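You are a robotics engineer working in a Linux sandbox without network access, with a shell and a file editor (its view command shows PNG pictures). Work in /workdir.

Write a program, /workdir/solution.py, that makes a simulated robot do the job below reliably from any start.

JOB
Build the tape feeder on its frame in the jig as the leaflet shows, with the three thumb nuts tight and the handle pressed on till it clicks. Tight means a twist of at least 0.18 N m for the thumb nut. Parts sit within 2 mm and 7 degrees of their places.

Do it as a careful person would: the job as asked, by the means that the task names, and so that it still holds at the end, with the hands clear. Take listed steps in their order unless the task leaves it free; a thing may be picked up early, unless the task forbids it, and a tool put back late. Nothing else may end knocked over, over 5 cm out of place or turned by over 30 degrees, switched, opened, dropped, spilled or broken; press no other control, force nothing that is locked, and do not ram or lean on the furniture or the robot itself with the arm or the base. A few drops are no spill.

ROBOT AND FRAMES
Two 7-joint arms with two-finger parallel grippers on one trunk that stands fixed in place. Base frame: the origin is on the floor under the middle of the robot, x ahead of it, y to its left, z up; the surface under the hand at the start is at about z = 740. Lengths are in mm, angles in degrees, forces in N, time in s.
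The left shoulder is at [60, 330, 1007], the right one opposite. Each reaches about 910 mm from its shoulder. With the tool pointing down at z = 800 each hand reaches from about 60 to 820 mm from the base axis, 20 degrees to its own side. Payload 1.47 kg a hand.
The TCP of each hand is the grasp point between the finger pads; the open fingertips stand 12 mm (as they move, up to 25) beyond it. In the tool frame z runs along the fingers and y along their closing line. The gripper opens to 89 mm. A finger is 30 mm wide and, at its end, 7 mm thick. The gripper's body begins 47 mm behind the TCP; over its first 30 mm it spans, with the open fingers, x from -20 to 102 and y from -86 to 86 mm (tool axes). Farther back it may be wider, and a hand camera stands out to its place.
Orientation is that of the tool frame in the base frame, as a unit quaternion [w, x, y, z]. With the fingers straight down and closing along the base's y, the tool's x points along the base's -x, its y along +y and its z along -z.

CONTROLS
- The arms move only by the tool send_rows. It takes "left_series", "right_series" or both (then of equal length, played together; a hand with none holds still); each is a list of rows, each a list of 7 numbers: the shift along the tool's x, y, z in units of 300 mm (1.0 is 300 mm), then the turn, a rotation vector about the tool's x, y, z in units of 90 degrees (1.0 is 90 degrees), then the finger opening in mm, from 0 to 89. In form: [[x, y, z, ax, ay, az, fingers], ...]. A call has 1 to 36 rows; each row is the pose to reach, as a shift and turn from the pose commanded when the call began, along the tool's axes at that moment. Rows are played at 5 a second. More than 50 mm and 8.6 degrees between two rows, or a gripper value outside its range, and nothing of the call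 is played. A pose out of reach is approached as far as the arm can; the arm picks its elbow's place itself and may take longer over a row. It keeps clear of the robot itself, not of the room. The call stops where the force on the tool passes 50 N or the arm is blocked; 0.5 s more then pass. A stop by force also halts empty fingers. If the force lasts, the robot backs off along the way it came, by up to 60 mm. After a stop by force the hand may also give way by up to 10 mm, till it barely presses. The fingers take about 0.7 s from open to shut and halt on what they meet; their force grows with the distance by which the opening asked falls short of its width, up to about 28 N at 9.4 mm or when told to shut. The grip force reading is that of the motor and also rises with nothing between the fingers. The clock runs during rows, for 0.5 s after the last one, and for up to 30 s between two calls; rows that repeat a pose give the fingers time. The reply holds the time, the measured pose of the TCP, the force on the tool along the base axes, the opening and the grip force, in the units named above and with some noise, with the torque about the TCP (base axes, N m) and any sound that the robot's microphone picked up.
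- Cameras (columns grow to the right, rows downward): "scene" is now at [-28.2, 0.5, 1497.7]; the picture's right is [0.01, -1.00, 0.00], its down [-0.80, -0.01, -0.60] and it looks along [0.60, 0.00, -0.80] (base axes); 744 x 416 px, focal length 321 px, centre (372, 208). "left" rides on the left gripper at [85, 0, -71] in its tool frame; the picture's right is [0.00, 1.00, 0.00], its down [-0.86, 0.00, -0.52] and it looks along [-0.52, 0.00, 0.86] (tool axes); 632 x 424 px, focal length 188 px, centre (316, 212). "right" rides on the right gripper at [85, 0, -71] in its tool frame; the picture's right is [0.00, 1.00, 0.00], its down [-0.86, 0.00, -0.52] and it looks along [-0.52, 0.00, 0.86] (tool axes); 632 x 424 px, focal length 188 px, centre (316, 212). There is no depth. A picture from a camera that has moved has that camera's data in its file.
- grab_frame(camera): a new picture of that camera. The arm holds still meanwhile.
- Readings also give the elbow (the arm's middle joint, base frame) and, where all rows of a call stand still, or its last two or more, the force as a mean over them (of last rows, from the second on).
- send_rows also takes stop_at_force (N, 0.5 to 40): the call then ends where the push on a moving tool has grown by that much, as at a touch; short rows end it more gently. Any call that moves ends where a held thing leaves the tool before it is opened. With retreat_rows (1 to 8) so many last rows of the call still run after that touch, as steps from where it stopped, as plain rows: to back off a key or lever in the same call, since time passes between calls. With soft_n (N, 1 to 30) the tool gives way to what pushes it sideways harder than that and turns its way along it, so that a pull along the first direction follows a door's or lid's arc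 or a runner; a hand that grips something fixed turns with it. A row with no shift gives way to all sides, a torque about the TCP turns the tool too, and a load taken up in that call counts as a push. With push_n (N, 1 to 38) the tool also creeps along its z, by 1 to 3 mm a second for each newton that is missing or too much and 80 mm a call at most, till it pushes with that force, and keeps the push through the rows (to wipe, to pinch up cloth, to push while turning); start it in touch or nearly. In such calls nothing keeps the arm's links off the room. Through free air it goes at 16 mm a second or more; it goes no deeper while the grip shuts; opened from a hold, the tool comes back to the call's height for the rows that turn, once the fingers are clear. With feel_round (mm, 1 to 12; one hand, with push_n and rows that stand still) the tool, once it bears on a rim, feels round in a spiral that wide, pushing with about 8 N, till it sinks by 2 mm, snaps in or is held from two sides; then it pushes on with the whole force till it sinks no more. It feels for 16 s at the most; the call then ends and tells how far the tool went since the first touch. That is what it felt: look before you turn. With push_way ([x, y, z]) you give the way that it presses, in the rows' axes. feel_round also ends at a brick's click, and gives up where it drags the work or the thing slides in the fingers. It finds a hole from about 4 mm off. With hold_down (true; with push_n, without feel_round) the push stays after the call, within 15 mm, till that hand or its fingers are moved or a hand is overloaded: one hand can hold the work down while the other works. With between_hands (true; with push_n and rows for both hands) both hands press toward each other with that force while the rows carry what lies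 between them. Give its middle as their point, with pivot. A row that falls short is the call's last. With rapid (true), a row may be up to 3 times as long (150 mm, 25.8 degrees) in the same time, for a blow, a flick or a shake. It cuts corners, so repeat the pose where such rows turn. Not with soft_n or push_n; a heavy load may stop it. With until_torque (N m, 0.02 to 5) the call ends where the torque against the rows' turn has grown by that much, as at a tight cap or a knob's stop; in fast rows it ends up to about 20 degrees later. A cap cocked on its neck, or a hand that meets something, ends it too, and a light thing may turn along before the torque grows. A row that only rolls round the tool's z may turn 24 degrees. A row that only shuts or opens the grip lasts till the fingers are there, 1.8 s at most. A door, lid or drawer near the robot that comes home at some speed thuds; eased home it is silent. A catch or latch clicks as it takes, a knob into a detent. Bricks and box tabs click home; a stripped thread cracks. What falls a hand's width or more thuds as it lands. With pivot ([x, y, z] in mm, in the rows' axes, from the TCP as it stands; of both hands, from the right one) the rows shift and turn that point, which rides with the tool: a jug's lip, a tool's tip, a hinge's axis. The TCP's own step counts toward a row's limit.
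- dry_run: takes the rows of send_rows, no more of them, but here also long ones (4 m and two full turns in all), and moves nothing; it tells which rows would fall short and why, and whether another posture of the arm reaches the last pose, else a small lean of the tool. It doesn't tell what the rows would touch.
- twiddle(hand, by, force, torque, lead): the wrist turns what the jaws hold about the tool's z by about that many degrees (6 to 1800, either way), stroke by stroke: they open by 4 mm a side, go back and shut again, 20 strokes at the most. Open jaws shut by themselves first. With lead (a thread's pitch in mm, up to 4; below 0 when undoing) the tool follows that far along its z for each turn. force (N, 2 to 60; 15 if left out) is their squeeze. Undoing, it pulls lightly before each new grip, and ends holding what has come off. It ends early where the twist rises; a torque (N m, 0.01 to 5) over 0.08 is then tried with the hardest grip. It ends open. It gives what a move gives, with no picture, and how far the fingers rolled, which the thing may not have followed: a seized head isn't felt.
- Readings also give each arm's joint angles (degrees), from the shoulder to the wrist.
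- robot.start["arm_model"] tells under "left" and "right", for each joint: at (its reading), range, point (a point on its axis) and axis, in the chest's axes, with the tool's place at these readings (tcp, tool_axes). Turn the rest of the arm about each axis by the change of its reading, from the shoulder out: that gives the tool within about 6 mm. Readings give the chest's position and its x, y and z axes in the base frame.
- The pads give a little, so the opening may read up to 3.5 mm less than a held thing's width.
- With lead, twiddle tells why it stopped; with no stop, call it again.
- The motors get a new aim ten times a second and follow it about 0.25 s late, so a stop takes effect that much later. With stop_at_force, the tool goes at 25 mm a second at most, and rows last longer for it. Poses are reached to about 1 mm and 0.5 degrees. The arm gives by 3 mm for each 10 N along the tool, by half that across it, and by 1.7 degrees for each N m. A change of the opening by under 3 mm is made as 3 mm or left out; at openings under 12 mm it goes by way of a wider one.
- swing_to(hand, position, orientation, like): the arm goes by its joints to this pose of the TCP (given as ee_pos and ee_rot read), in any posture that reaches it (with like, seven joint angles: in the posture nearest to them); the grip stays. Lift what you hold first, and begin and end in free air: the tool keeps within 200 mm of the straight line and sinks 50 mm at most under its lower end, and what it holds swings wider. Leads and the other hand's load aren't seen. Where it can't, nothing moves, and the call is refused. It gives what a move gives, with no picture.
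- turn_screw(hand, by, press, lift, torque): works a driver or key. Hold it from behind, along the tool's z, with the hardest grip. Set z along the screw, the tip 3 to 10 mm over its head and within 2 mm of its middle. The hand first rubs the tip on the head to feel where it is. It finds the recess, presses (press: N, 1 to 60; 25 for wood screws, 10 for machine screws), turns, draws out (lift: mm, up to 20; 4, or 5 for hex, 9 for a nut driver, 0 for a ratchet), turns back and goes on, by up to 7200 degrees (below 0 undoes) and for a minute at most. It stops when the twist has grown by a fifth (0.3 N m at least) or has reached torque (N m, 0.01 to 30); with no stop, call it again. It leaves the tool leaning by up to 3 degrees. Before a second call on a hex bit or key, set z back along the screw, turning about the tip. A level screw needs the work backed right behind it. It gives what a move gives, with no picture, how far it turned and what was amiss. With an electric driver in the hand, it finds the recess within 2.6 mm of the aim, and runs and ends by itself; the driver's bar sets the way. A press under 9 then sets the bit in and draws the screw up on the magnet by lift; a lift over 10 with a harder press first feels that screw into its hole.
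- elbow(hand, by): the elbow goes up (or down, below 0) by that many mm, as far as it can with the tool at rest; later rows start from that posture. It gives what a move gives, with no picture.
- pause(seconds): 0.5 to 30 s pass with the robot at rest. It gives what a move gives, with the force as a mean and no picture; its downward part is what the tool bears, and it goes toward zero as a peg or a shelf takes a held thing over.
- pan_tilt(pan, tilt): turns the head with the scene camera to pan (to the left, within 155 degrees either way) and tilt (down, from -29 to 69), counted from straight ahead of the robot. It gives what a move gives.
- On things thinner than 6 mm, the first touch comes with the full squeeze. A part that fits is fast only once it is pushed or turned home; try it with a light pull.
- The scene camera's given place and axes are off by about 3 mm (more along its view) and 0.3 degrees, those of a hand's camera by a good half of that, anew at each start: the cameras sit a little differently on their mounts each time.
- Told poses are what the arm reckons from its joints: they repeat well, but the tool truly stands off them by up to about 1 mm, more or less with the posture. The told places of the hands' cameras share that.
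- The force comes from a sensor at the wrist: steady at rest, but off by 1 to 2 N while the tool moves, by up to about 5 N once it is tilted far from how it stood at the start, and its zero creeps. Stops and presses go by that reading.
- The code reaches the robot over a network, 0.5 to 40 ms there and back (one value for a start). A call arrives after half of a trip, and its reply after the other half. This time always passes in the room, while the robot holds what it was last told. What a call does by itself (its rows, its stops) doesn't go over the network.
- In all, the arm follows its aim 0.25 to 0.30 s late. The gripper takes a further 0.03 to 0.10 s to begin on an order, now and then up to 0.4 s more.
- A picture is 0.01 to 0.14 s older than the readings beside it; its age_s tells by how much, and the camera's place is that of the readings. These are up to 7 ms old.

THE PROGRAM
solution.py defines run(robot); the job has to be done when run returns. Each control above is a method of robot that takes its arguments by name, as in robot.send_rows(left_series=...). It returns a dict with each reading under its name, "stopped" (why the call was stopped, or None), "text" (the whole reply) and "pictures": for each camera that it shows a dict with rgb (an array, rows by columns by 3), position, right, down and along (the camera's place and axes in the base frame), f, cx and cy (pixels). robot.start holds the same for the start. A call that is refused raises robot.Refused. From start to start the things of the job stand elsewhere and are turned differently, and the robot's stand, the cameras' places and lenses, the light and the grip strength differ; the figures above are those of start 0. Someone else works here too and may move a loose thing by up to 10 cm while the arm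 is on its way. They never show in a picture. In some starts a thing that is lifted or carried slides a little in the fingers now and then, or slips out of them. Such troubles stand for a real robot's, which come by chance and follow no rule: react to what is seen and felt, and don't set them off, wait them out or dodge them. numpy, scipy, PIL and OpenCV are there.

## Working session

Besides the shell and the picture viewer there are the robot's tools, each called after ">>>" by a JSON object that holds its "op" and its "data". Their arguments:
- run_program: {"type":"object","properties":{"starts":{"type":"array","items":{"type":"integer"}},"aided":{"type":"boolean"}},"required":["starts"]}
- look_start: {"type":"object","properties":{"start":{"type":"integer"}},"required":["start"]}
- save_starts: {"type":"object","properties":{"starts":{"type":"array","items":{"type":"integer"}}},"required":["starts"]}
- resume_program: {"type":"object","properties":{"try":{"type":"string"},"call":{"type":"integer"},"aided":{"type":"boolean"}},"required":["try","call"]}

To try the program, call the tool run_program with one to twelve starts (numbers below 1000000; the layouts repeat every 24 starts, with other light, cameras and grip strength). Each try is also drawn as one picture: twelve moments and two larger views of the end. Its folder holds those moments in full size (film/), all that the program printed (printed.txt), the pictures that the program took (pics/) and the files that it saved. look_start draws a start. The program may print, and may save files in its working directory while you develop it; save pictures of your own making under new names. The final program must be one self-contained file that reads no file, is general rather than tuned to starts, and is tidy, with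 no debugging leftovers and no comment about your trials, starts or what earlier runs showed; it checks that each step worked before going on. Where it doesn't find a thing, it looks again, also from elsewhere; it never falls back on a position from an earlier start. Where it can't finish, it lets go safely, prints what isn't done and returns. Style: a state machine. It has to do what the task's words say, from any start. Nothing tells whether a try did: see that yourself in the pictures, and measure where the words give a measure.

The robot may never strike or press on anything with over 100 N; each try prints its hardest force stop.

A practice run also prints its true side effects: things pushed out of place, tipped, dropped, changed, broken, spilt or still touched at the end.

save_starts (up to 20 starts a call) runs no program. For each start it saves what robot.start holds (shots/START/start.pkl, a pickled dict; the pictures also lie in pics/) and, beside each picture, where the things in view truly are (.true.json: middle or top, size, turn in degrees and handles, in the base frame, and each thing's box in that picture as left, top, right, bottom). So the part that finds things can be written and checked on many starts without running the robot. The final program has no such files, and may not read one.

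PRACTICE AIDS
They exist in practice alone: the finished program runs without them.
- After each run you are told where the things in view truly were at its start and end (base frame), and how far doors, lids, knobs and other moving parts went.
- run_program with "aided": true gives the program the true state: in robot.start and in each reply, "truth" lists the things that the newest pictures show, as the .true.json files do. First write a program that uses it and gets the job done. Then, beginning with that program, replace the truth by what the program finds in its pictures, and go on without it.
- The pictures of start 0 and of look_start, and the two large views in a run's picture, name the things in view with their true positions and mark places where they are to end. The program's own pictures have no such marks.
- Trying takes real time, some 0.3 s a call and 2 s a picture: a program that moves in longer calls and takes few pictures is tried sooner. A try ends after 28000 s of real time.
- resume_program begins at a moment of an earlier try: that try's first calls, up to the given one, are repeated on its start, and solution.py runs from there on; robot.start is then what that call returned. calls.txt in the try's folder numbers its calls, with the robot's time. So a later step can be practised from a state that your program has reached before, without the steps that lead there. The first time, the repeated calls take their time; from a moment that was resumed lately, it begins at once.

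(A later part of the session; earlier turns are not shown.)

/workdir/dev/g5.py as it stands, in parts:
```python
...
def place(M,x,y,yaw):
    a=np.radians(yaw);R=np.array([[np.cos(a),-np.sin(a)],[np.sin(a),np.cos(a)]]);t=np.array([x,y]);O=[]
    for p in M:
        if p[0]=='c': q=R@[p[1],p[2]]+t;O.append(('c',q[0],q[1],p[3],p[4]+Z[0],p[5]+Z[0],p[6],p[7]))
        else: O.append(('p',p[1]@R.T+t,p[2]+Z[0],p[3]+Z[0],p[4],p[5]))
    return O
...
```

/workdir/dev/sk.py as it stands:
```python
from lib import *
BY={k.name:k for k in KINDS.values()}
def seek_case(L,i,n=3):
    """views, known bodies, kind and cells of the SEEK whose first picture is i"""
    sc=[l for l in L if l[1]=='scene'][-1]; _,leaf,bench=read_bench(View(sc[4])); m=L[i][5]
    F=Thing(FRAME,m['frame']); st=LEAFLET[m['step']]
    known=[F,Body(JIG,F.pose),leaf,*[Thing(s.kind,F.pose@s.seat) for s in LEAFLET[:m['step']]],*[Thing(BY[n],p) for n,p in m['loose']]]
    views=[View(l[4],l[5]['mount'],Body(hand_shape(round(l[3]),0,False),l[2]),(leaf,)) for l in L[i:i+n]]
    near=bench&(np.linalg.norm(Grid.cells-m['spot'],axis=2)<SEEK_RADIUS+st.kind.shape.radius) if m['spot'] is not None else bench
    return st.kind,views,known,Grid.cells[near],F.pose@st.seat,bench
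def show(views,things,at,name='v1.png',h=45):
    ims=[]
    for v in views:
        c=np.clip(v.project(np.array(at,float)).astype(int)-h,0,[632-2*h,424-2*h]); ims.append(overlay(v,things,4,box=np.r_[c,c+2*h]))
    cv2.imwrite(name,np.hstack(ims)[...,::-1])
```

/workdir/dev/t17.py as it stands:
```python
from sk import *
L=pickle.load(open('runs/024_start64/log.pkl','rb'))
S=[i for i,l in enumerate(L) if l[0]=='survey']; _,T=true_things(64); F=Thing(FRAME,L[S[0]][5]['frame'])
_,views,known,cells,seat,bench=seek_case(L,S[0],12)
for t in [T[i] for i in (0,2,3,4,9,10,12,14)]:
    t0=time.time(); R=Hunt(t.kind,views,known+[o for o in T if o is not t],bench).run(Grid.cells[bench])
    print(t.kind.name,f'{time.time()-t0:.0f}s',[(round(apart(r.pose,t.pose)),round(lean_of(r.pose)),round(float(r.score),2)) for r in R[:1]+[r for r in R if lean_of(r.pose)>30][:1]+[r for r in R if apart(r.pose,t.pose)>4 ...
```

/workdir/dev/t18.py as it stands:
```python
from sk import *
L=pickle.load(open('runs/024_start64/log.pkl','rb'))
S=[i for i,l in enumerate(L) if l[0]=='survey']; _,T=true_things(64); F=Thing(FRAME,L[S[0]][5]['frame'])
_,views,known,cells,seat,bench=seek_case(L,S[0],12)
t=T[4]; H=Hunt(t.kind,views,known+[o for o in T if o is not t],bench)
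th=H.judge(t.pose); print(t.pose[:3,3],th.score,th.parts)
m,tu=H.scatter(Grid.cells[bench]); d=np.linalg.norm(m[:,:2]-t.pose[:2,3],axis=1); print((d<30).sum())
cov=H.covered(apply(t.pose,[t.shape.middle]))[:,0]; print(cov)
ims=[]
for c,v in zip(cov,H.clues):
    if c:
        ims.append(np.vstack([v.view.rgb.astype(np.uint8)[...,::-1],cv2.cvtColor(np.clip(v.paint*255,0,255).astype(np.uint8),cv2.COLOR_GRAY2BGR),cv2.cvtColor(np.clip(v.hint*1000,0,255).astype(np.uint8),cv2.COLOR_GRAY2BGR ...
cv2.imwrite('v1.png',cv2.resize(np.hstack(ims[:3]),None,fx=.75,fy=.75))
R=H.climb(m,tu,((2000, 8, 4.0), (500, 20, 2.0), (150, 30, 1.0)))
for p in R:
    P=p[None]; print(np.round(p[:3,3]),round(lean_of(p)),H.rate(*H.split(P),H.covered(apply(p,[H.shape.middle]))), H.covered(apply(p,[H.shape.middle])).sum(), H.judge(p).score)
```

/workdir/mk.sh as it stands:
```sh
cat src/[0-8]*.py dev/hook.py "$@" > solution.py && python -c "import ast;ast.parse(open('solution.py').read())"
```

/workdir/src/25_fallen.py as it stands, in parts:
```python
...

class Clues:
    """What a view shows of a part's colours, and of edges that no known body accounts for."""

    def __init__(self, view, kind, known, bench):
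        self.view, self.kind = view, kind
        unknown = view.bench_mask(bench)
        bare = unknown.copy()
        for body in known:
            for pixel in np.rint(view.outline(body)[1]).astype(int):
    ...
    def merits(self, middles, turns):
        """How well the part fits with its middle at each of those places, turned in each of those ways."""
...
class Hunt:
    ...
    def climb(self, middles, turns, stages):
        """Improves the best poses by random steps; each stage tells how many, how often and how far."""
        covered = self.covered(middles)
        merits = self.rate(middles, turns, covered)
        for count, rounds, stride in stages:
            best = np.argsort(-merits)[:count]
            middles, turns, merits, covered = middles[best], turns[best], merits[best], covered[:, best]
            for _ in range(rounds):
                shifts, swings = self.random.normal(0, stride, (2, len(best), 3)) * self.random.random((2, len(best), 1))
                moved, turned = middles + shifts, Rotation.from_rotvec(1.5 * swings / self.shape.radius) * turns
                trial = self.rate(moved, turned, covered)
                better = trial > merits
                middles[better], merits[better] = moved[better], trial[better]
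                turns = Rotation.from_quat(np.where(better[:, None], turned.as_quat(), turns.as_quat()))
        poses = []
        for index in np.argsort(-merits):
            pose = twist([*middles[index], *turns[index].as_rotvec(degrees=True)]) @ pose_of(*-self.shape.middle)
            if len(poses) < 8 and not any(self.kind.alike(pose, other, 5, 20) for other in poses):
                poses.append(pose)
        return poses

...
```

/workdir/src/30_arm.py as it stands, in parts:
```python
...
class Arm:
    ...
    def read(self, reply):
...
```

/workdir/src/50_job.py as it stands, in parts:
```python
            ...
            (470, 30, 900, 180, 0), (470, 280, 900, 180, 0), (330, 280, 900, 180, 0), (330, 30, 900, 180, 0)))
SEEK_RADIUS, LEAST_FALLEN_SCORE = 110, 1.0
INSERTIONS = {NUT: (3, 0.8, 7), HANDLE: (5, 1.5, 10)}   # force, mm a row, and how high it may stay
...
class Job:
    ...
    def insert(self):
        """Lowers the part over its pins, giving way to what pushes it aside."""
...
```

```bash
cd /workdir && cat dev/ed.py && cat > /tmp/e.py <<'E'
import sys; sys.path.insert(0,'dev')
from ed import *
f='src/25_fallen.py'
s=open(f).read()
s=s.replace('''class Clues:''','''def pick_varied(middles, merits, count):
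    """The indices of so many of the best, with those marked down that crowd in one place."""
    order = np.argsort(-merits)
    _, places = np.unique(middles[order, :2] // 60, axis=0, return_inverse=True)
    crowd = np.cumsum(places[:, None] == np.arange(places.max() + 1), 0)[np.arange(len(order)), places]
    return order[np.argsort(0.4 * crowd / count - merits[order])[:count]]


class Clues:''',1)
s=s.replace("best = np.argsort(-merits)[:count]","best = pick_varied(middles, merits, count)")
s=s.replace("for index in np.argsort(-merits):","for index in pick_varied(middles, merits, len(merits)):")
open(f,'w').write(s)
E
python /tmp/e.py; python dev/t18.py | tail -8; python dev/t17.py
```

```text
import os
os.chdir('/workdir')
H,M,V,FA,A,P,J=('src/'+n+'.py' for n in('00_head','10_models','20_vision','25_fallen','30_arm','40_plan','50_job'))
def sub(f,a,b):
    s=open(f).read(); assert s.count(a)==1,(f,s.count(a),a); open(f,'w').write(s.replace(a,b))
def between(f,a,z,b):
    """replace from the start of a up to (not including) z"""
    s=open(f).read(); assert s.count(a)==1,(f,s.count(a),a); i=s.index(a); k=s.index(z,i+1) if z else len(s); open(f,'w').write(s[:i]+b+s[k:])
[615.  27. 776.] 94 [0.62] 3 0.2522787677324037
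[615.  36. 774.] 93 [0.66] 3 0.40010680878314075
[615.  27. 772.] 94 [0.63] 3 -0.31791827729078903
[617.  28. 778.] 86 [0.61] 3 0.42809437780507764
[618.  27. 787.] 88 [0.73] 2 0.6558707085420646
[618.  32. 785.] 85 [0.73] 2 0.696730079262302
[748. 299. 738.] 3 [0.72] 2 1.7225951656155556
[616.  32. 778.] 93 [0.61] 3 0.5021289000252998
white gear 6s [(1, 0, 1.86), (1, 179, 0.13)] [ 0.45  0.94 -0.94  0.83]
sprocket wheel 4s [(0, 2, 1.83), (0, 178, 1.44), (259, 91, 0.92)] [ 0.48  0.84 -1.77  0.88]
stepper drive 4s [(2, 6, 1.43), (1, 177, 0.92), (358, 86, 0.54)] [ 0.33  0.75 -1.61  0.82]
control card 3s [(0, 1, 1.75), (298, 84, 0.7), (298, 84, 0.7)] [ 0.51  0.72 -1.95  0.85]
latch lever 3s [(1, 0, 1.64), (1, 178, 1.48)] [ 0.37  0.88 -0.8   0.91]
side cover 6s [(1, 0, 1.08), (9, 180, -0.86), (78, 9, 0.05)] [ 0.17  0.73 -1.5   0.56]
thumb nut 5s [(1, 1, 1.48), (1, 178, 1.12), (129, 92, -0.86)] [ 0.38  0.7  -0.66  0.87]
handle 2s [(1, 1, 1.69), (0, 179, 1.55)] [ 0.41  0.86 -1.33  0.98]
```

```bash
cd /workdir && sed -i 's|np.argsort(0.4 \* crowd / count - merits\[order\])|np.argsort(0.04 * np.log(crowd) - merits[order])|' src/25_fallen.py && python dev/t18.py | tail -8; python dev/t17.py; sed -i 's/SEEK_RADIUS, LEAST_FALLEN_SCORE = 110, 1.0/SEEK_RADIUS, LEAST_FALLEN_SCORE = 110, 0.9/' src/50_job.py; sh mk.sh
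```

```text
[617.  30. 780.] 85 [0.61] 3 0.36247275954032177
[618.  21. 783.] 87 [0.73] 2 0.7652739462482773
[748. 299. 740.] 175 [0.69] 2 0.18837376107264792
[617.  28. 779.] 87 [0.73] 2 0.39747055906280876
[615.  17. 780.] 94 [0.72] 2 0.4654578474794375
[618.  -3. 800.] 87 [0.65] 2 0.5559143994006523
[748. 297. 741.] 4 [0.68] 2 1.4897485635038703
[616.  13. 784.] 93 [0.72] 2 0.389875952870136
white gear 6s [(1, 0, 1.85), (1, 179, 0.14)] [ 0.44  0.94 -0.88  0.82]
sprocket wheel 4s [(0, 2, 1.82), (1, 178, 1.41), (255, 93, 0.92)] [ 0.48  0.84 -1.55  0.88]
stepper drive 4s [(1, 4, 1.44), (1, 176, 0.94), (329, 93, 0.32)] [ 0.33  0.75 -1.24  0.83]
control card 3s [(0, 1, 1.69), (308, 92, 0.81), (308, 92, 0.81)] [ 0.5   0.72 -2.56  0.85]
latch lever 3s [(1, 0, 1.64), (1, 177, 1.49)] [ 0.37  0.87 -0.78  0.91]
side cover 7s [(1, 0, 1.08), (9, 180, -0.86), (78, 11, 0.21)] [ 0.17  0.73 -1.5   0.56]
thumb nut 5s [(1, 1, 1.48), (1, 179, 1.13), (150, 95, 0.45)] [ 0.38  0.7  -0.64  0.87]
handle 3s [(1, 1, 1.69), (0, 179, 1.56)] [ 0.41  0.86 -1.27  0.98]
```

```bash
cd /workdir && echo "DROPS=4; WILD=0.5" > /tmp/cfg.py && sh mk.sh /tmp/cfg.py dev/drop.py
```

```text
(no output)
```

>>> {"op": "run_program", "data": {"starts": [65,66,67,68,69,70], "aided": true}}

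```text
start 65: the program ran to its end; ended at 1525 s after 918 calls; force stops 0; side effects: none; picture: runs/025_start65/film.png
truly, at the start (base frame, mm): white gear middle [473.0, 447.0, 751.0], turned -26.0 degrees; yellow gear middle [709.0, 471.0, 747.0], turned -23.0 degrees; sprocket wheel middle [660.0, 401.0, 745.0], turned -93.0 degrees; stepper drive middle [733.0, 251.0, 751.0], turned -135.0 degrees; feeder control card middle [369.0, 173.0, 746.0], turned 157.0 degrees; guide roller middle [584.0, 275.0, 750.0], turned -8.0 degrees; guide roller middle [742.0, 328.0, 750.0], turned 174.0 degrees; peel wheel middle [396.0, -188.0, 749.0], turned 130.0 degrees; pinch wheel middle [436.0, -93.0, 749.0], turned -117.0 degrees; latch lever middle [624.0, -356.0, 749.0], turned 11.0 degrees; feeder side cover middle [747.0, 46.0, 748.0], turned 87.0 degrees; thumb nut middle [720.0, -264.0, 747.0], turned -46.0 degrees; thumb nut middle [770.0, -334.0, 747.0], turned 53.0 degrees; thumb nut middle [780.0, -272.0, 747.0], turned -133.0 degrees; feeder handle middle [522.0, -288.0, 753.0], turned 50.0 degrees; feeder frame middle [576.0, -2.0, 766.0], turned -90.0 degrees
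truly, at the end (base frame, mm): white gear middle [561.0, 92.0, 762.0], turned -28.0 degrees; yellow gear middle [566.0, 122.0, 764.0], turned -64.0 degrees; sprocket wheel middle [591.0, 142.0, 768.0], turned -93.0 degrees; stepper drive middle [561.0, 64.0, 763.0], turned -90.0 degrees; feeder control card middle [559.0, -8.0, 763.0], turned -90.0 degrees; peel wheel middle [396.0, -188.0, 749.0], turned 130.0 degrees; pinch wheel middle [436.0, -93.0, 749.0], turned -117.0 degrees; latch lever middle [420.0, -32.0, 749.0], turned -155.0 degrees; feeder side cover middle [747.0, 46.0, 748.0], turned 87.0 degrees; thumb nut middle [720.0, -264.0, 747.0], turned -46.0 degrees; thumb nut middle [770.0, -334.0, 747.0], turned 53.0 degrees; thumb nut middle [780.0, -272.0, 747.0], turned -133.0 degrees; feeder handle middle [522.0, -288.0, 753.0], turned 50.0 degrees
GRASP: the white gear is not between the fingers
white gear fitted
yellow gear fitted
sprocket wheel fitted
CARRY: TEST DROP
GRASP: the stepper drive is not between the fingers
INSERT: the left arm did not get through: 
stepper drive fitted
CARRY: TEST DROP
control card fitted
guide roller fitted
guide roller fitted
CARRY: TEST DROP
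not done: latch lever, pinch wheel, peel wheel, side cover, thumb nut, thumb nut, thumb nut, handle

start 66: the program ran to its end; ended at 977 s after 542 calls; force stops 0; side effects: none; picture: runs/025_start66/film.png
truly, at the start (base frame, mm): white gear middle [345.0, 265.0, 751.0], turned 59.0 degrees; yellow gear middle [656.0, 407.0, 747.0], turned 18.0 degrees; sprocket wheel middle [685.0, 553.0, 745.0], turned -132.0 degrees; stepper drive middle [759.0, 344.0, 751.0], turned -58.0 degrees; feeder control card middle [403.0, 385.0, 746.0], turned 61.0 degrees; guide roller middle [849.0, 400.0, 750.0], turned -143.0 degrees; peel wheel middle [365.0, 109.0, 749.0], turned -38.0 degrees; pinch wheel middle [456.0, -177.0, 749.0], turned 62.0 degrees; latch lever middle [553.0, -164.0, 749.0], turned 145.0 degrees; feeder side cover middle [747.0, 82.0, 748.0], turned -90.0 degrees; thumb nut middle [681.0, -180.0, 747.0], turned -127.0 degrees; thumb nut middle [662.0, -95.0, 747.0], turned 145.0 degrees; thumb nut middle [838.0, -125.0, 747.0], turned -42.0 degrees; feeder handle middle [390.0, -80.0, 753.0], turned 88.0 degrees; feeder frame middle [576.0, 98.0, 766.0], turned -90.0 degrees
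truly, at the end (base frame, mm): white gear middle [561.0, 192.0, 762.0], turned 55.0 degrees; yellow gear middle [567.0, 222.0, 764.0], turned -27.0 degrees; sprocket wheel middle [591.0, 242.0, 768.0], turned -132.0 degrees; stepper drive middle [574.0, 331.0, 751.0], turned -174.0 degrees; feeder control card middle [403.0, 385.0, 746.0], turned 61.0 degrees; guide roller middle [654.0, 119.0, 750.0], turned 3.0 degrees; peel wheel middle [365.0, 109.0, 749.0], turned -38.0 degrees; pinch wheel middle [456.0, -177.0, 749.0], turned 62.0 degrees; latch lever middle [553.0, -164.0, 749.0], turned 145.0 degrees; feeder side cover middle [747.0, 82.0, 748.0], turned -90.0 degrees; thumb nut middle [681.0, -180.0, 747.0], turned -127.0 degrees; thumb nut middle [662.0, -95.0, 747.0], turned 145.0 degrees; thumb nut middle [838.0, -125.0, 747.0], turned -42.0 degrees; feeder handle middle [390.0, -80.0, 753.0], turned 88.0 degrees
white gear fitted
yellow gear fitted
CARRY: the left arm did not get through: stopped in row 11 (left hand): the held thing left the tool; the commanded pose is now the measured one
sprocket wheel fitted
CARRY: TEST DROP
CARRY: the left arm did not get through: stopped in row 4 (left hand): the held thing left the tool; the commanded pose is now the measured one
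not done: stepper drive, control card, guide roller, guide roller, latch lever, pinch wheel, peel wheel, side cover, thumb nut, thumb nut, thumb nut, handle

start 67: the program ran to its end; ended at 1034 s after 669 calls; force stops 0; side effects: none; picture: runs/025_start67/film.png
truly, at the start (base frame, mm): white gear middle [424.0, 191.0, 751.0], turned 134.0 degrees; yellow gear middle [657.0, 244.0, 747.0], turned 125.0 degrees; sprocket wheel middle [371.0, 61.0, 745.0], turned 123.0 degrees; stepper drive middle [768.0, 422.0, 751.0], turned -20.0 degrees; feeder control card middle [866.0, 300.0, 746.0], turned 110.0 degrees; guide roller middle [460.0, 305.0, 750.0], turned 63.0 degrees; guide roller middle [588.0, 364.0, 750.0], turned 139.0 degrees; peel wheel middle [881.0, -274.0, 749.0], turned 161.0 degrees; pinch wheel middle [534.0, -422.0, 749.0], turned -122.0 degrees; latch lever middle [358.0, -265.0, 749.0], turned -8.0 degrees; feeder side cover middle [726.0, -43.0, 748.0], turned -85.0 degrees; thumb nut middle [641.0, -531.0, 747.0], turned -49.0 degrees; thumb nut middle [413.0, -162.0, 747.0], turned 60.0 degrees; thumb nut middle [454.0, -325.0, 747.0], turned -17.0 degrees; feeder handle middle [668.0, -276.0, 753.0], turned -40.0 degrees; feeder frame middle [576.0, -52.0, 766.0], turned -90.0 degrees
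truly, at the end (base frame, mm): white gear middle [561.0, 42.0, 762.0], turned 133.0 degrees; yellow gear middle [566.0, 71.0, 764.0], turned 103.0 degrees; sprocket wheel middle [590.0, 92.0, 768.0], turned 123.0 degrees; stepper drive middle [561.0, 14.0, 763.0], turned -90.0 degrees; feeder control card middle [559.0, -58.0, 763.0], turned -90.0 degrees; guide roller middle [605.0, -22.0, 762.0], turned 36.0 degrees; guide roller middle [603.0, 30.0, 762.0], turned 136.0 degrees; peel wheel middle [601.0, -118.0, 761.0], turned -105.0 degrees; pinch wheel middle [601.0, -148.0, 760.0], turned 76.0 degrees; latch lever middle [552.0, -165.0, 761.0], turned -89.0 degrees; feeder side cover middle [576.0, -32.0, 782.0], turned -90.0 degrees; thumb nut middle [577.0, -174.0, 784.0], turned -52.0 degrees; thumb nut middle [544.0, 109.0, 784.0], turned 42.0 degrees; thumb nut middle [608.0, -70.0, 784.0], turned -27.0 degrees; feeder handle middle [602.0, -207.0, 765.0], turned 90.0 degrees
white gear fitted
yellow gear fitted
sprocket wheel fitted
stepper drive fitted
CARRY: TEST DROP
control card fitted
guide roller fitted
CARRY: the left arm did not get through: stopped in row 7 (left hand): the held thing left the tool; the commanded pose is now the measured one
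guide roller fitted
latch lever fitted
CARRY: TEST DROP
pinch wheel fitted
CARRY: TEST DROP
peel wheel fitted
side cover fitted
thumb nut fitted
CARRY: TEST DROP
thumb nut fitted
CARRY: the right arm did not get through: stopped in row 14 (right hand): the held thing left the tool; the commanded pose is now the measured one
thumb nut fitted
handle fitted
done

start 68: the program ran to its end; ended at 1390 s after 821 calls; force stops 0; side effects: none; picture: runs/025_start68/film.png
truly, at the start (base frame, mm): white gear middle [728.0, 373.0, 751.0], turned -171.0 degrees; yellow gear middle [425.0, 111.0, 747.0], turned 3.0 degrees; sprocket wheel middle [623.0, 482.0, 745.0], turned -53.0 degrees; stepper drive middle [635.0, 286.0, 751.0], turned -64.0 degrees; feeder control card middle [735.0, 236.0, 746.0], turned -121.0 degrees; guide roller middle [514.0, 271.0, 750.0], turned 97.0 degrees; guide roller middle [462.0, 303.0, 750.0], turned 97.0 degrees; peel wheel middle [392.0, -128.0, 749.0], turned -100.0 degrees; pinch wheel middle [840.0, -264.0, 749.0], turned -112.0 degrees; latch lever middle [490.0, -290.0, 749.0], turned 118.0 degrees; feeder side cover middle [720.0, -12.0, 748.0], turned -87.0 degrees; thumb nut middle [763.0, -452.0, 747.0], turned -85.0 degrees; thumb nut middle [713.0, -203.0, 747.0], turned 4.0 degrees; thumb nut middle [641.0, -318.0, 747.0], turned 23.0 degrees; feeder handle middle [576.0, -309.0, 753.0], turned -20.0 degrees; feeder frame middle [576.0, -2.0, 766.0], turned -90.0 degrees
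truly, at the end (base frame, mm): white gear middle [561.0, 91.0, 762.0], turned -87.0 degrees; yellow gear middle [566.0, 121.0, 764.0], turned -5.0 degrees; sprocket wheel middle [591.0, 141.0, 768.0], turned -53.0 degrees; stepper drive middle [561.0, 64.0, 763.0], turned -90.0 degrees; feeder control card middle [559.0, -8.0, 763.0], turned -90.0 degrees; guide roller middle [604.0, 27.0, 762.0], turned 93.0 degrees; guide roller middle [603.0, 79.0, 762.0], turned 87.0 degrees; peel wheel middle [392.0, -128.0, 749.0], turned -100.0 degrees; pinch wheel middle [840.0, -264.0, 749.0], turned -112.0 degrees; latch lever middle [449.0, -92.0, 749.0], turned -77.0 degrees; feeder side cover middle [720.0, -12.0, 748.0], turned -87.0 degrees; thumb nut middle [763.0, -452.0, 747.0], turned -85.0 degrees; thumb nut middle [713.0, -203.0, 747.0], turned 4.0 degrees; thumb nut middle [641.0, -318.0, 747.0], turned 23.0 degrees; feeder handle middle [576.0, -309.0, 753.0], turned -20.0 degrees
CARRY: TEST DROP
white gear fitted
yellow gear fitted
sprocket wheel fitted
stepper drive fitted
control card fitted
CARRY: TEST DROP
guide roller fitted
the guide roller has been moved
guide roller fitted
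CARRY: TEST DROP
not done: latch lever, pinch wheel, peel wheel, side cover, thumb nut, thumb nut, thumb nut, handle

start 69: the program ran to its end; ended at 1077 s after 704 calls; force stops 0; side effects: none; picture: runs/025_start69/film.png
truly, at the start (base frame, mm): white gear middle [518.0, 157.0, 751.0], turned 79.0 degrees; yellow gear middle [832.0, 247.0, 747.0], turned -6.0 degrees; sprocket wheel middle [688.0, 227.0, 745.0], turned -16.0 degrees; stepper drive middle [602.0, 343.0, 751.0], turned -90.0 degrees; feeder control card middle [760.0, 121.0, 746.0], turned -90.0 degrees; guide roller middle [333.0, 176.0, 750.0], turned 28.0 degrees; guide roller middle [708.0, 283.0, 750.0], turned 56.0 degrees; peel wheel middle [362.0, -441.0, 749.0], turned -136.0 degrees; pinch wheel middle [344.0, -134.0, 749.0], turned -41.0 degrees; latch lever middle [842.0, -519.0, 749.0], turned 155.0 degrees; feeder side cover middle [718.0, -92.0, 748.0], turned -96.0 degrees; thumb nut middle [519.0, -391.0, 747.0], turned -132.0 degrees; thumb nut middle [653.0, -355.0, 747.0], turned -83.0 degrees; thumb nut middle [716.0, -287.0, 747.0], turned -117.0 degrees; feeder handle middle [713.0, -462.0, 753.0], turned 14.0 degrees; feeder frame middle [576.0, -102.0, 766.0], turned -90.0 degrees
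truly, at the end (base frame, mm): white gear middle [561.0, -8.0, 762.0], turned 33.0 degrees; yellow gear middle [566.0, 22.0, 764.0], turned -14.0 degrees; sprocket wheel middle [590.0, 42.0, 768.0], turned 66.0 degrees; stepper drive middle [561.0, -35.0, 763.0], turned -90.0 degrees; feeder control card middle [559.0, -108.0, 763.0], turned -90.0 degrees; guide roller middle [605.0, -72.0, 762.0], turned 26.0 degrees; guide roller middle [603.0, -20.0, 762.0], turned 61.0 degrees; peel wheel middle [601.0, -168.0, 761.0], turned -87.0 degrees; pinch wheel middle [601.0, -197.0, 761.0], turned -40.0 degrees; latch lever middle [551.0, -215.0, 761.0], turned -90.0 degrees; feeder side cover middle [576.0, -81.0, 782.0], turned -90.0 degrees; thumb nut middle [544.0, 60.0, 784.0], turned -148.0 degrees; thumb nut middle [577.0, -224.0, 784.0], turned -95.0 degrees; thumb nut middle [608.0, -120.0, 784.0], turned -129.0 degrees; feeder handle middle [602.0, -257.0, 765.0], turned 90.0 degrees
CARRY: TEST DROP
white gear fitted
yellow gear fitted
CARRY: TEST DROP
sprocket wheel fitted
CARRY: TEST DROP
stepper drive fitted
control card fitted
guide roller fitted
guide roller fitted
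latch lever fitted
GRASP: the pinch wheel is not between the fingers
pinch wheel fitted
peel wheel fitted
side cover fitted
thumb nut fitted
thumb nut fitted
thumb nut fitted
CARRY: TEST DROP
handle fitted
done

start 70: the program ran to its end; ended at 451 s after 292 calls; force stops 0; side effects: none; picture: runs/025_start70/film.png
truly, at the start (base frame, mm): white gear middle [795.0, 344.0, 751.0], turned -157.0 degrees; yellow gear middle [451.0, 127.0, 747.0], turned -104.0 degrees; sprocket wheel middle [753.0, 217.0, 745.0], turned 128.0 degrees; stepper drive middle [597.0, 279.0, 751.0], turned 117.0 degrees; feeder control card middle [758.0, 436.0, 746.0], turned -20.0 degrees; guide roller middle [700.0, 321.0, 750.0], turned 59.0 degrees; guide roller middle [417.0, 191.0, 750.0], turned 3.0 degrees; peel wheel middle [453.0, 38.0, 749.0], turned 109.0 degrees; pinch wheel middle [897.0, -303.0, 749.0], turned -127.0 degrees; latch lever middle [460.0, -56.0, 749.0], turned -62.0 degrees; feeder side cover middle [723.0, -38.0, 748.0], turned 90.0 degrees; thumb nut middle [644.0, -318.0, 747.0], turned -31.0 degrees; thumb nut middle [707.0, -365.0, 747.0], turned 126.0 degrees; thumb nut middle [651.0, -247.0, 747.0], turned 93.0 degrees; feeder handle middle [510.0, -366.0, 753.0], turned -92.0 degrees; feeder frame middle [576.0, -2.0, 766.0], turned -90.0 degrees
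truly, at the end (base frame, mm): white gear middle [561.0, 91.0, 762.0], turned -177.0 degrees; yellow gear middle [566.0, 121.0, 764.0], turned -117.0 degrees; sprocket wheel middle [591.0, 141.0, 768.0], turned 128.0 degrees; stepper drive middle [561.0, 64.0, 763.0], turned -90.0 degrees; feeder control card middle [558.0, -8.0, 764.0], turned -90.0 degrees; guide roller middle [603.0, 80.0, 762.0], turned 64.0 degrees; guide roller middle [538.0, 24.0, 761.0], turned 24.0 degrees; peel wheel middle [453.0, 38.0, 749.0], turned 109.0 degrees; pinch wheel middle [897.0, -303.0, 749.0], turned -127.0 degrees; latch lever middle [460.0, -56.0, 749.0], turned -62.0 degrees; feeder side cover middle [723.0, -38.0, 748.0], turned 90.0 degrees; thumb nut middle [644.0, -318.0, 747.0], turned -31.0 degrees; thumb nut middle [707.0, -365.0, 747.0], turned 126.0 degrees; thumb nut middle [651.0, -247.0, 747.0], turned 93.0 degrees; feeder handle middle [510.0, -366.0, 753.0], turned -92.0 degrees
CARRY: TEST DROP
white gear fitted
yellow gear fitted
sprocket wheel fitted
stepper drive fitted
control card fitted
guide roller fitted
CARRY: TEST DROP
SEEK: there is no way to take the guide roller
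SEEK: there is no way to take the guide roller
SEEK: there is no way to take the guide roller
SEEK: there is no way to take the guide roller
SEEK: there is no way to take the guide roller
SEEK: there is no way to take the guide roller
SEEK: there is no way to take the guide roller
SEEK: there is no way to take the guide roller
SEEK: there is no way to take the guide roller
SEEK: there is no way to take the guide roller
SEEK: there is no way to take the guide roller
not done: guide roller, latch lever, pinch wheel, peel wheel, side cover, thumb nut, thumb nut, thumb nut, handle
```

```bash
cd /workdir; python dev/sm.py 025 v | cut -c1-1500
```

```text
025_start65 t1525 not done: latch lever, pinch wheel, peel wheel, side cover,  
  white gear: #63 GRASP! white gear is not between fingers (last fit 0.07 z740.0)(last fit 0.07 z740.0) [412 442 749] lean1 s1.99 /lean1 s1.99 TRUE [412 441 751] 0 w14.7 -0.0>-0.0
  stepper drive: #146 CARRY! TEST DROP [663 107 758] lean102 s0.99 /lean100 s0.98 TRUE [664 107 754] 90 w8.0 -0.0>68.0 SET_DOWN [452 105 758] lean82 s0.98 /lean98 s0.85 TRUE [451 104 759] 90 w8.0 -0.0>0.0 #175 GRASP! stepper drive is not between fingers (last fit 0.27 z757.0)(last fit 0.27 z757.0) [453 110 758] lean83 s0.81 /lean85 s0.78 TRUE [454 109 759] 90 SURVEY [454 110 758] lean89 s1.31 /lean89 s1.27 TRUE [454 109 759] 90 [455 114 759] lean94 s0.63 /lean1 s0.62 TRUE [454 109 759] 90 SURVEY [455 110 760] lean91 s1.17 /lean91 s1.13 TRUE [454 109 759] 90 [454 110 756] lean87 s0.85 /lean87 s0.84 TRUE [454 109 759] 90 SURVEY [455 110 758] lean90 s1.23 /lean92 s1.04 TRUE [454 109 759] 90 w10.4 -0.0>68.0 SET_DOWN [424 67 750] lean1 s1.68 /lean4 s1.68 TRUE [424 67 751] 0 w27.5 -0.0>-0.0 #379 INSERT! left arm did not get through:  (last fit 0.69 z764.6) [562 65 762] lean3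 s1.44 /lean3 s1.43 TRUE [561 65 763] 0
  control card: #403 CARRY! TEST DROP [464 16 746] lean0 s2.01 /lean0 s2.01 TRUE [464 16 746] 0 w14.0 -0.0>-0.0
  latch lever: #482 CARRY! TEST DROP [480 -139 748] lean93 s1.60 /lean94 s1.60 TRUE [480 -139 749] 90 w14.0 -0.0>0.0 SET_DOWN [422 -32 748] lean90 s1.80 /lean90 s1.80 TRUE [421 -33 749] 90 w14.0 -0.0>0.0 SET_DOWN [420 -32 749] lean95 s1.70 /lean95 s1.70 TRUE [420 -32 749] 90 w14.0 -0.0>0.0 SET_DOWN [420 -31 748] lean94 s1.73 /lean94 s1.70 TRUE [421 -31 749] 90 w14.0 -0.0>0.0 SET_DOWN [420 -32 749] lean93 s1.73 /lean94 s1.73 TRUE [420 -32 749] 90 w14.0 -0.0>0.0 SET_DOWN [420 -32 748] lean94 s1.75 /lean94 s1.73 TRUE [420 -32 749] 90 w14.0 -0.0>0.0 SET_DOWN [420 -32 749] lean95 s1.68 /lean95 s1.68 TRUE [421 -32 749] 90 w14.0 -0.0>0.0 SET_DOWN [421 -32 749] lean94 s1.67 /lean95 s1.67 TRUE [421 -32 749] 90 w14.0 -0.0>0.0 SET_DOWN [420 -32 749] lean95 s1.64 /lean95 s1.64 TRUE [421 -32 749] 90 w14.0 -0.0>0.0 SET_DOWN [421 -32 749] lean94 s1.74 /lean94 s1.71 TRUE [421 -32 749] 90 w14.0 -0.0>0.0 SET_DOWN [420 -31 749] lean94 s1.72 /lean94 s1.71 TRUE [420 -32 749] 90 w14.0 -0.0>0.0 SET_DOWN [421 -32 748] lean94 s1.72 /lean94 s1.67 TRUE [421 -32 749] 90 w14.0 -0.0>0.0 SET_DOWN [420 -32 748] lean93 s1.78 /lean94 s1.77 TRUE [421 -32 749] 90 w14.0 -0.0>0.0 SET_DOWN [420 -32 748] lean94 s1.79 /lean94 s1.75 TRUE [420 -32 749] 90 w14.0 -0.0>0.0 SET_DOWN [420 -32 748] lean94 s1.73 /lean94 s1.72 TRUE [420 -32 749] 90 w14.0 -0.0>0.0 SET_DOWN [420 -32 749] lean94 s1.70 /lean95 s1.69 TRUE [420 -32 749] 90 w14.0 -0.0>0.0 SET_DOWN [420 -32 749] lean95 s1.67 /lean95 s1.67 TRUE [420 -32 749] 90 w14.0 
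025_start66 t977 not done: stepper drive, control card, guide roller, guide r 
  sprocket wheel: #106 CARRY! left arm 11 (left hand): held thing left tool; commanded p  [628 441 744] lean2 s2.06 /lean2 s2.06 TRUE [628 441 745] 0 w46.7 -0.0>-0.0
  stepper drive: #144 CARRY! TEST DROP [662 272 750] lean178 s1.58 /lean178 s1.58 TRUE [662 272 751] 180 w10.4 -20.0>68.0 SET_DOWN [675 390 749] lean178 s1.60 /lean178 s1.60 TRUE [675 390 751] 180 w27.5 -20.0>68.0 SET_DOWN [618 314 750] lean178 s1.57 /lean178 s1.57 TRUE [618 314 751] 180 w27.5 -0.0>68.0 SET_DOWN [601 331 749] lean178 s1.66 /lean178 s1.66 TRUE [601 331 751] 180 w27.5 -20.0>68.0 SET_DOWN [565 315 749] lean176 s1.52 /lean176 s1.51 TRUE [565 315 751] 180 w27.5 -20.0>68.0 SET_DOWN [586 328 749] lean178 s1.65 /lean179 s1.63 TRUE [586 328 751] 180 w27.5 -20.0>68.0 #254 CARRY! left arm 4 (left hand): held thing left tool; commanded po  [571 343 749] lean179 s1.59 /lean179 s1.58 TRUE [571 342 751] 180 w27.5 -20.0>68.0 SET_DOWN [559 325 749] lean178 s1.59 /lean178 s1.59 TRUE [559 325 751] 180 w27.5 -20.0>68.0 SET_DOWN [584 326 749] lean178 s1.68 /lean178 s1.68 TRUE [584 327 751] 180 w27.5 -20.0>68.0 SET_DOWN [581 328 749] lean178 s1.72 /lean178 s1.72 TRUE [582 329 751] 180 w27.5 -20.0>68.0 SET_DOWN [585 326 749] lean178 s1.69 /lean178 s1.69 TRUE [585 326 751] 180 w27.5 -20.0>68.0 SET_DOWN [587 323 749] lean179 s1.58 /lean179 s1.57 TRUE [587 323 751] 180 w27.5 -20.0>68.0 SET_DOWN [584 318 749] lean178 s1.71 /lean178 s1.71 TRUE [584 319 751] 180 w27.5 -20.0>68.0 SET_DOWN [586 317 749] lean178 s1.70 /lean178 s1.70 TRUE [586 317 751] 180 w27.5 -20.0>68.0 SET_DOWN [590 318 749] lean178 s1.59 /lean178 s1.59 TRUE [590 319 751] 180 w27.5 -20.0>68.0 SET_DOWN [587 319 749] lean1
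025_start67 t1034 done 
  control card: #154 CARRY! TEST DROP [635 202 746] lean1 s2.17 /lean1 s2.17 TRUE [634 203 746] 0 w14.0 -0.0>-0.0
  guide roller: #210 CARRY! left arm 7 (left hand): held thing left tool; commanded po  [476 237 746] lean90 s1.86 /lean90 s1.85 TRUE [476 237 747] 90 w14.0 -0.0>68.0 SET_DOWN [453 127 749] lean1 s2.02 /lean1 s2.01 TRUE [453 127 750] 180 w14.1 -0.0>-0.0
  pinch wheel: #289 CARRY! TEST DROP [595 -413 747] lean2 s1.89 /lean2 s1.89 TRUE [595 -413 748] 180 w22.1 -0.0>-0.0
  peel wheel: #331 CARRY! TEST DROP [643 -303 748] lean1 s2.21 /lean1 s2.21 TRUE [643 -303 749] 0 w36.0 -0.0>-0.0
  thumb nut: #457 CARRY! TEST DROP [486 -69 746] lean1 s1.52 /lean2 s1.52 TRUE [486 -68 747] 0 w25.6 -0.0>-0.0 #572 CARRY! right arm 14 (right hand): held thing left tool; commanded  [593 -349 746] lean2 s1.63 /lean0 s1.63 TRUE [594 -349 747] 0 w25.6 -0.0>-0.0
025_start68 t1390 not done: latch lever, pinch wheel, peel wheel, side cover,  
  white gear: #66 CARRY! TEST DROP [558 92 762] lean14 s-0.22 /lean9 s-0.23 TRUE [675 110 755] 119 [642 420 756] lean141 s0.13 /lean39 s0.12 TRUE [675 110 755] 119 [675 111 753] lean119 s1.03 /lean119 s0.97 TRUE [675 110 755] 119 [675 111 754] lean119 s1.26 /lean118 s1.24 TRUE [675 110 755] 119 w42.4 -0.0>68.0 SET_DOWN [427 10 749] lean1 s1.97 /lean1 s1.95 TRUE [427 10 751] 0 w14.7 -0.0>-0.0
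  guide roller: #299 CARRY! TEST DROP [556 81 783] lean178 s1.50 /lean178 s1.50 TRUE [556 80 784] 3 w14.0 -0.0>68.0 SET_DOWN [424 106 746] lean88 s1.88 /lean89 s1.82 TRUE [424 106 747] 90 w14.0 -0.0>68.0 SET_DOWN [455 96 749] lean0 s2.01 /lean0 s2.01 TRUE [455 96 750] 0 w14.1 -0.0>-0.0
  latch lever: #401 CARRY! TEST DROP [450 -121 748] lean88 s1.65 /lean87 s1.57 TRUE [450 -121 749] 90 w14.0 -0.0>0.0 SET_DOWN [448 -92 748] lean90 s1.91 /lean90 s1.91 TRUE [448 -92 749] 90 w14.0 -0.0>0.0 SET_DOWN [449 -91 748] lean92 s1.91 /lean92 s1.91 TRUE [449 -91 749] 90 w14.0 -0.0>0.0 SET_DOWN [448 -92 748] lean92 s1.91 /lean92 s1.91 TRUE [448 -92 749] 90 w14.0 -0.0>0.0 SET_DOWN [449 -91 748] lean89 s1.87 /lean89 s1.87 TRUE [448 -91 749] 90 w14.0 -0.0>0.0 SET_DOWN [449 -91 748] lean92 s1.92 /lean89 s1.90 TRUE [449 -92 749] 90 w14.0 -0.0>0.0 SET_DOWN [448 -91 748] lean92 s1.92 /lean89 s1.92 TRUE [449 -91 749] 90 w14.0 -0.0>0.0 SET_DOWN [448 -91 748] lean89 s1.93 /lean90 s1.92 TRUE [448 -92 749] 90 w14.0 -0.0>0.0 SET_DOWN [448 -91 748] lean89 s1.88 /lean89 s1.88 TRUE [448 -91 749] 90 w14.0 -0.0>0.0 SET_DOWN [449 -91 748] lean89 s1.89 /lean89 s1.89 TRUE [449 -92 749] 90 w14.0 -0.0>0.0 SET_DOWN [448 -91 748] lean88 s1.88 /lean88 s1.87 TRUE [448 -92 749] 90 w14.0 -0.0>0.0 SET_DOWN [449 -92 748] lean92 s1.91 /lean89 s1.89 TRUE [449 -92 749] 90 w14.0 -0.0>0.0 SET_DOWN [448 -91 748] lean92 s1.88 /lean92 s1.88 TRUE [448 -92 749] 90 w14.0 -0.0>0.0 SET_DOWN [449 -93 748] lean89 s1.92 /lean92 s1.91 TRUE [448 -93 749] 90 w14.0 -0.0>0.0 SET_DOWN [449 -92 748] lean89 s1.89 /lean89 s1.89 TRUE [449 -92 749] 90 w14.0 -0.0>0.0 SET_DOWN [449 -91 748] lean88 s1.89 /lean89 s1.89 TRUE [448 -92 749] 90 w14.0 -0.0>0.0 SET_DOWN [448 -92 748] lean88 s1.91 /lean88 s1.90 TRUE [448 -92 749] 90 w14.0 
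025_start69 t1077 done 
  white gear: #66 CARRY! TEST DROP [505 16 762] lean55 s1.20 /lean55 s1.20 TRUE [505 15 763] 55 w15.4 -0.0>52.0 SET_DOWN [410 11 749] lean1 s1.83 /lean1 s1.83 TRUE [411 10 751] 0 w14.7 -0.0>-0.0
  sprocket wheel: #146 CARRY! TEST DROP [640 217 745] lean2 s2.09 /lean2 s2.09 TRUE [640 216 745] 0 w46.7 -0.0>-0.0
  stepper drive: #183 CARRY! TEST DROP [551 227 750] lean2 s1.59 /lean1 s1.59 TRUE [551 227 751] 0 w27.5 -0.0>-0.0
  latch lever: SET_DOWN [720 -390 749] lean1 s1.85 /lean1 s1.85 TRUE [720 -391 749] 0 w12.0 -0.0>-0.0
  pinch wheel: #317 GRASP! pinch wheel is not between fingers (last fit 0.05 z740.0)(last fit 0.05 z740.0) [422 -127 747] lean0 s1.91 /lean0 s1.90 TRUE [422 -128 749] 0 w22.1 -0.0>-0.0
  handle: #630 CARRY! TEST DROP [581 -335 753] lean180 s1.87 /lean180 s1.87 TRUE [580 -336 753] 180 w38.0 -20.0>68.0 SET_DOWN [601 -344 751] lean90 s1.87 /lean90 s1.87 TRUE [601 -344 751] 90 w38.0 -0.0>68.0 SET_DOWN [600 -357 752] lean1 s1.76 /lean1 s1.76 TRUE [600 -358 753] 0 w22.1 -0.0>-0.0
025_start70 t451 not done: guide roller, latch lever, pinch wheel, peel wheel 
  white gear: #67 CARRY! TEST DROP [675 292 749] lean0 s1.65 /lean0 s1.65 TRUE [675 292 751] 0 w14.7 -0.0>-0.0
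  guide roller: #200 CARRY! TEST DROP [539 24 760] lean94 s1.02 /lean94 s1.02 TRUE [538 24 761] 95 #208 SEEK! there is no way to take guide roller (last fit 0.87 z759.7) [538 24 760] lean93 s1.02 /lean85 s1.00 TRUE [538 24 761] 95 #217 SEEK! there is no way to take guide roller (last fit 0.85 z759.7) [538 24 761] lean94 s1.08 /lean86 s1.06 TRUE [538 24 761] 95 #224 SEEK! there is no way to take guide roller (last fit 0.69 z761.4) [540 25 764] lean73 s1.07 /lean73 s1.07 TRUE [538 24 761] 95 #233 SEEK! there is no way to take guide roller (last fit 0.73 z767.3) [539 23 761] lean95 s1.03 /lean95 s1.03 TRUE [538 24 761] 95 #240 SEEK! there is no way to take guide roller (last fit 0.70 z762.8) [539 24 761] lean89 s1.10 /lean95 s1.08 TRUE [538 24 761] 95 #249 SEEK! there is no way to take guide roller (last fit 0.91 z759.8) [540 25 765] lean73 s1.02 /lean107 s0.99 TRUE [538 24 761] 95 #256 SEEK! there is no way to take guide roller (last fit 0.86 z759.8) [539 23 761] lean92 s1.10 /lean75 s1.02 TRUE [538 24 761] 95 #265 SEEK! there is no way to take guide roller (last fit 0.71 z766.9) [539 23 761] lean86 s1.00 /lean95 s0.99 TRUE [538 24 761] 95 #272 SEEK! there is no way to take guide roller (last fit 0.79 z758.7) [539 23 761] lean96 s1.10 /lean96 s1.10 TRUE [538 24 761] 95 #281 SEEK! there is no way to take guide roller (last fit 0.89 z760.1) [539 24 761] lean102 s0.94 /lean95 s0.92 TRUE [538 24 761] 95 #288 SEEK! there is no way to take guide roller (last fit 0.83 z759.4)
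```

```bash
cd /workdir && python dev/tr.py runs/025_start65 364 382 | cut -c1-200; cat dev/tr.py | head -20; grep -h -B3 "left the tool" runs/*/trace.txt | grep -c SETBACK
```

```text
"""compact trace: tr.py run [from-part] [to-part]"""
import sys,re
L=open(f'/workdir/runs/{sys.argv[1]}/trace.txt').read().split('\n'); on=len(sys.argv)<3; out=''; state=''; g=''
for l in L:
    if len(sys.argv)>2 and l.startswith('PLAN '+sys.argv[2]): on=True
    if len(sys.argv)>3 and l.startswith('PLAN '+sys.argv[3]): break
    if not on: continue
    if re.match('[A-Z_]+ ',l):
        state=l.split()[0]
        if state in('PLAN','RECOVER','SURVEY','SET_DOWN','SCREW','PRESS','SEEK','LEAVE'): out+='\n'+l+':'
        continue
    l=l.strip()
    m=re.match(r'(\d+) t\d+ (\S+) (\w) (\{.*?\})? ?p\[(.*?)\] (F\[.*?\]) (T\[.*?\]) (w\S+) j7 (\S+) ?(.*)',l)
    if m:
        if state=='SCREW' and m[4]: out+='.'
        if m[10].strip() or (m[4] and state not in('GRASP','SCREW','CARRY','SEEK','INSPECT','SURVEY','RECOVER','ORIENT','LEAVE')) or state in('PRESS',): out+=f" |#{m[1]} z{m[5].split()[2]} {m[6]} {m[10].strip()}"+(f" {m[7]} {m[8]} j{m[9]}" if state=='SCREW' else '')
    elif l.startswith('plan'):
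        if state!='PLAN': w=l.split(); out+=f" {w[1]} {w[4]} tilt{w[9][:-1]}>{w[14][:-1]} s{w[-1]}"
    elif l.startswith('held'): out+=' grip s'+l.split('score ')[1].split()[0]+' mv'+str([float(x) for x in l.split('moved [')[1][:-1].split()][:2])
    elif l.startswith('track'): out+=' tr'+l[6:].replace(' score ','s')
14Traceback (most recent call last):
  File "/workdir/dev/tr.py", line 3, in <module>
    L=open(f'/workdir/runs/{sys.argv[1]}/trace.txt').read().split('\n'); on=len(sys.argv)<3; out=''; state=''; g=''
      ~~~~^^^^^^^^^^^^^^^^^^^^^^^^^^^^^^^^^^^^^^^^^^
FileNotFoundError: [Errno 2] No such file or directory: '/workdir/runs/runs/025_start65/trace.txt'
```

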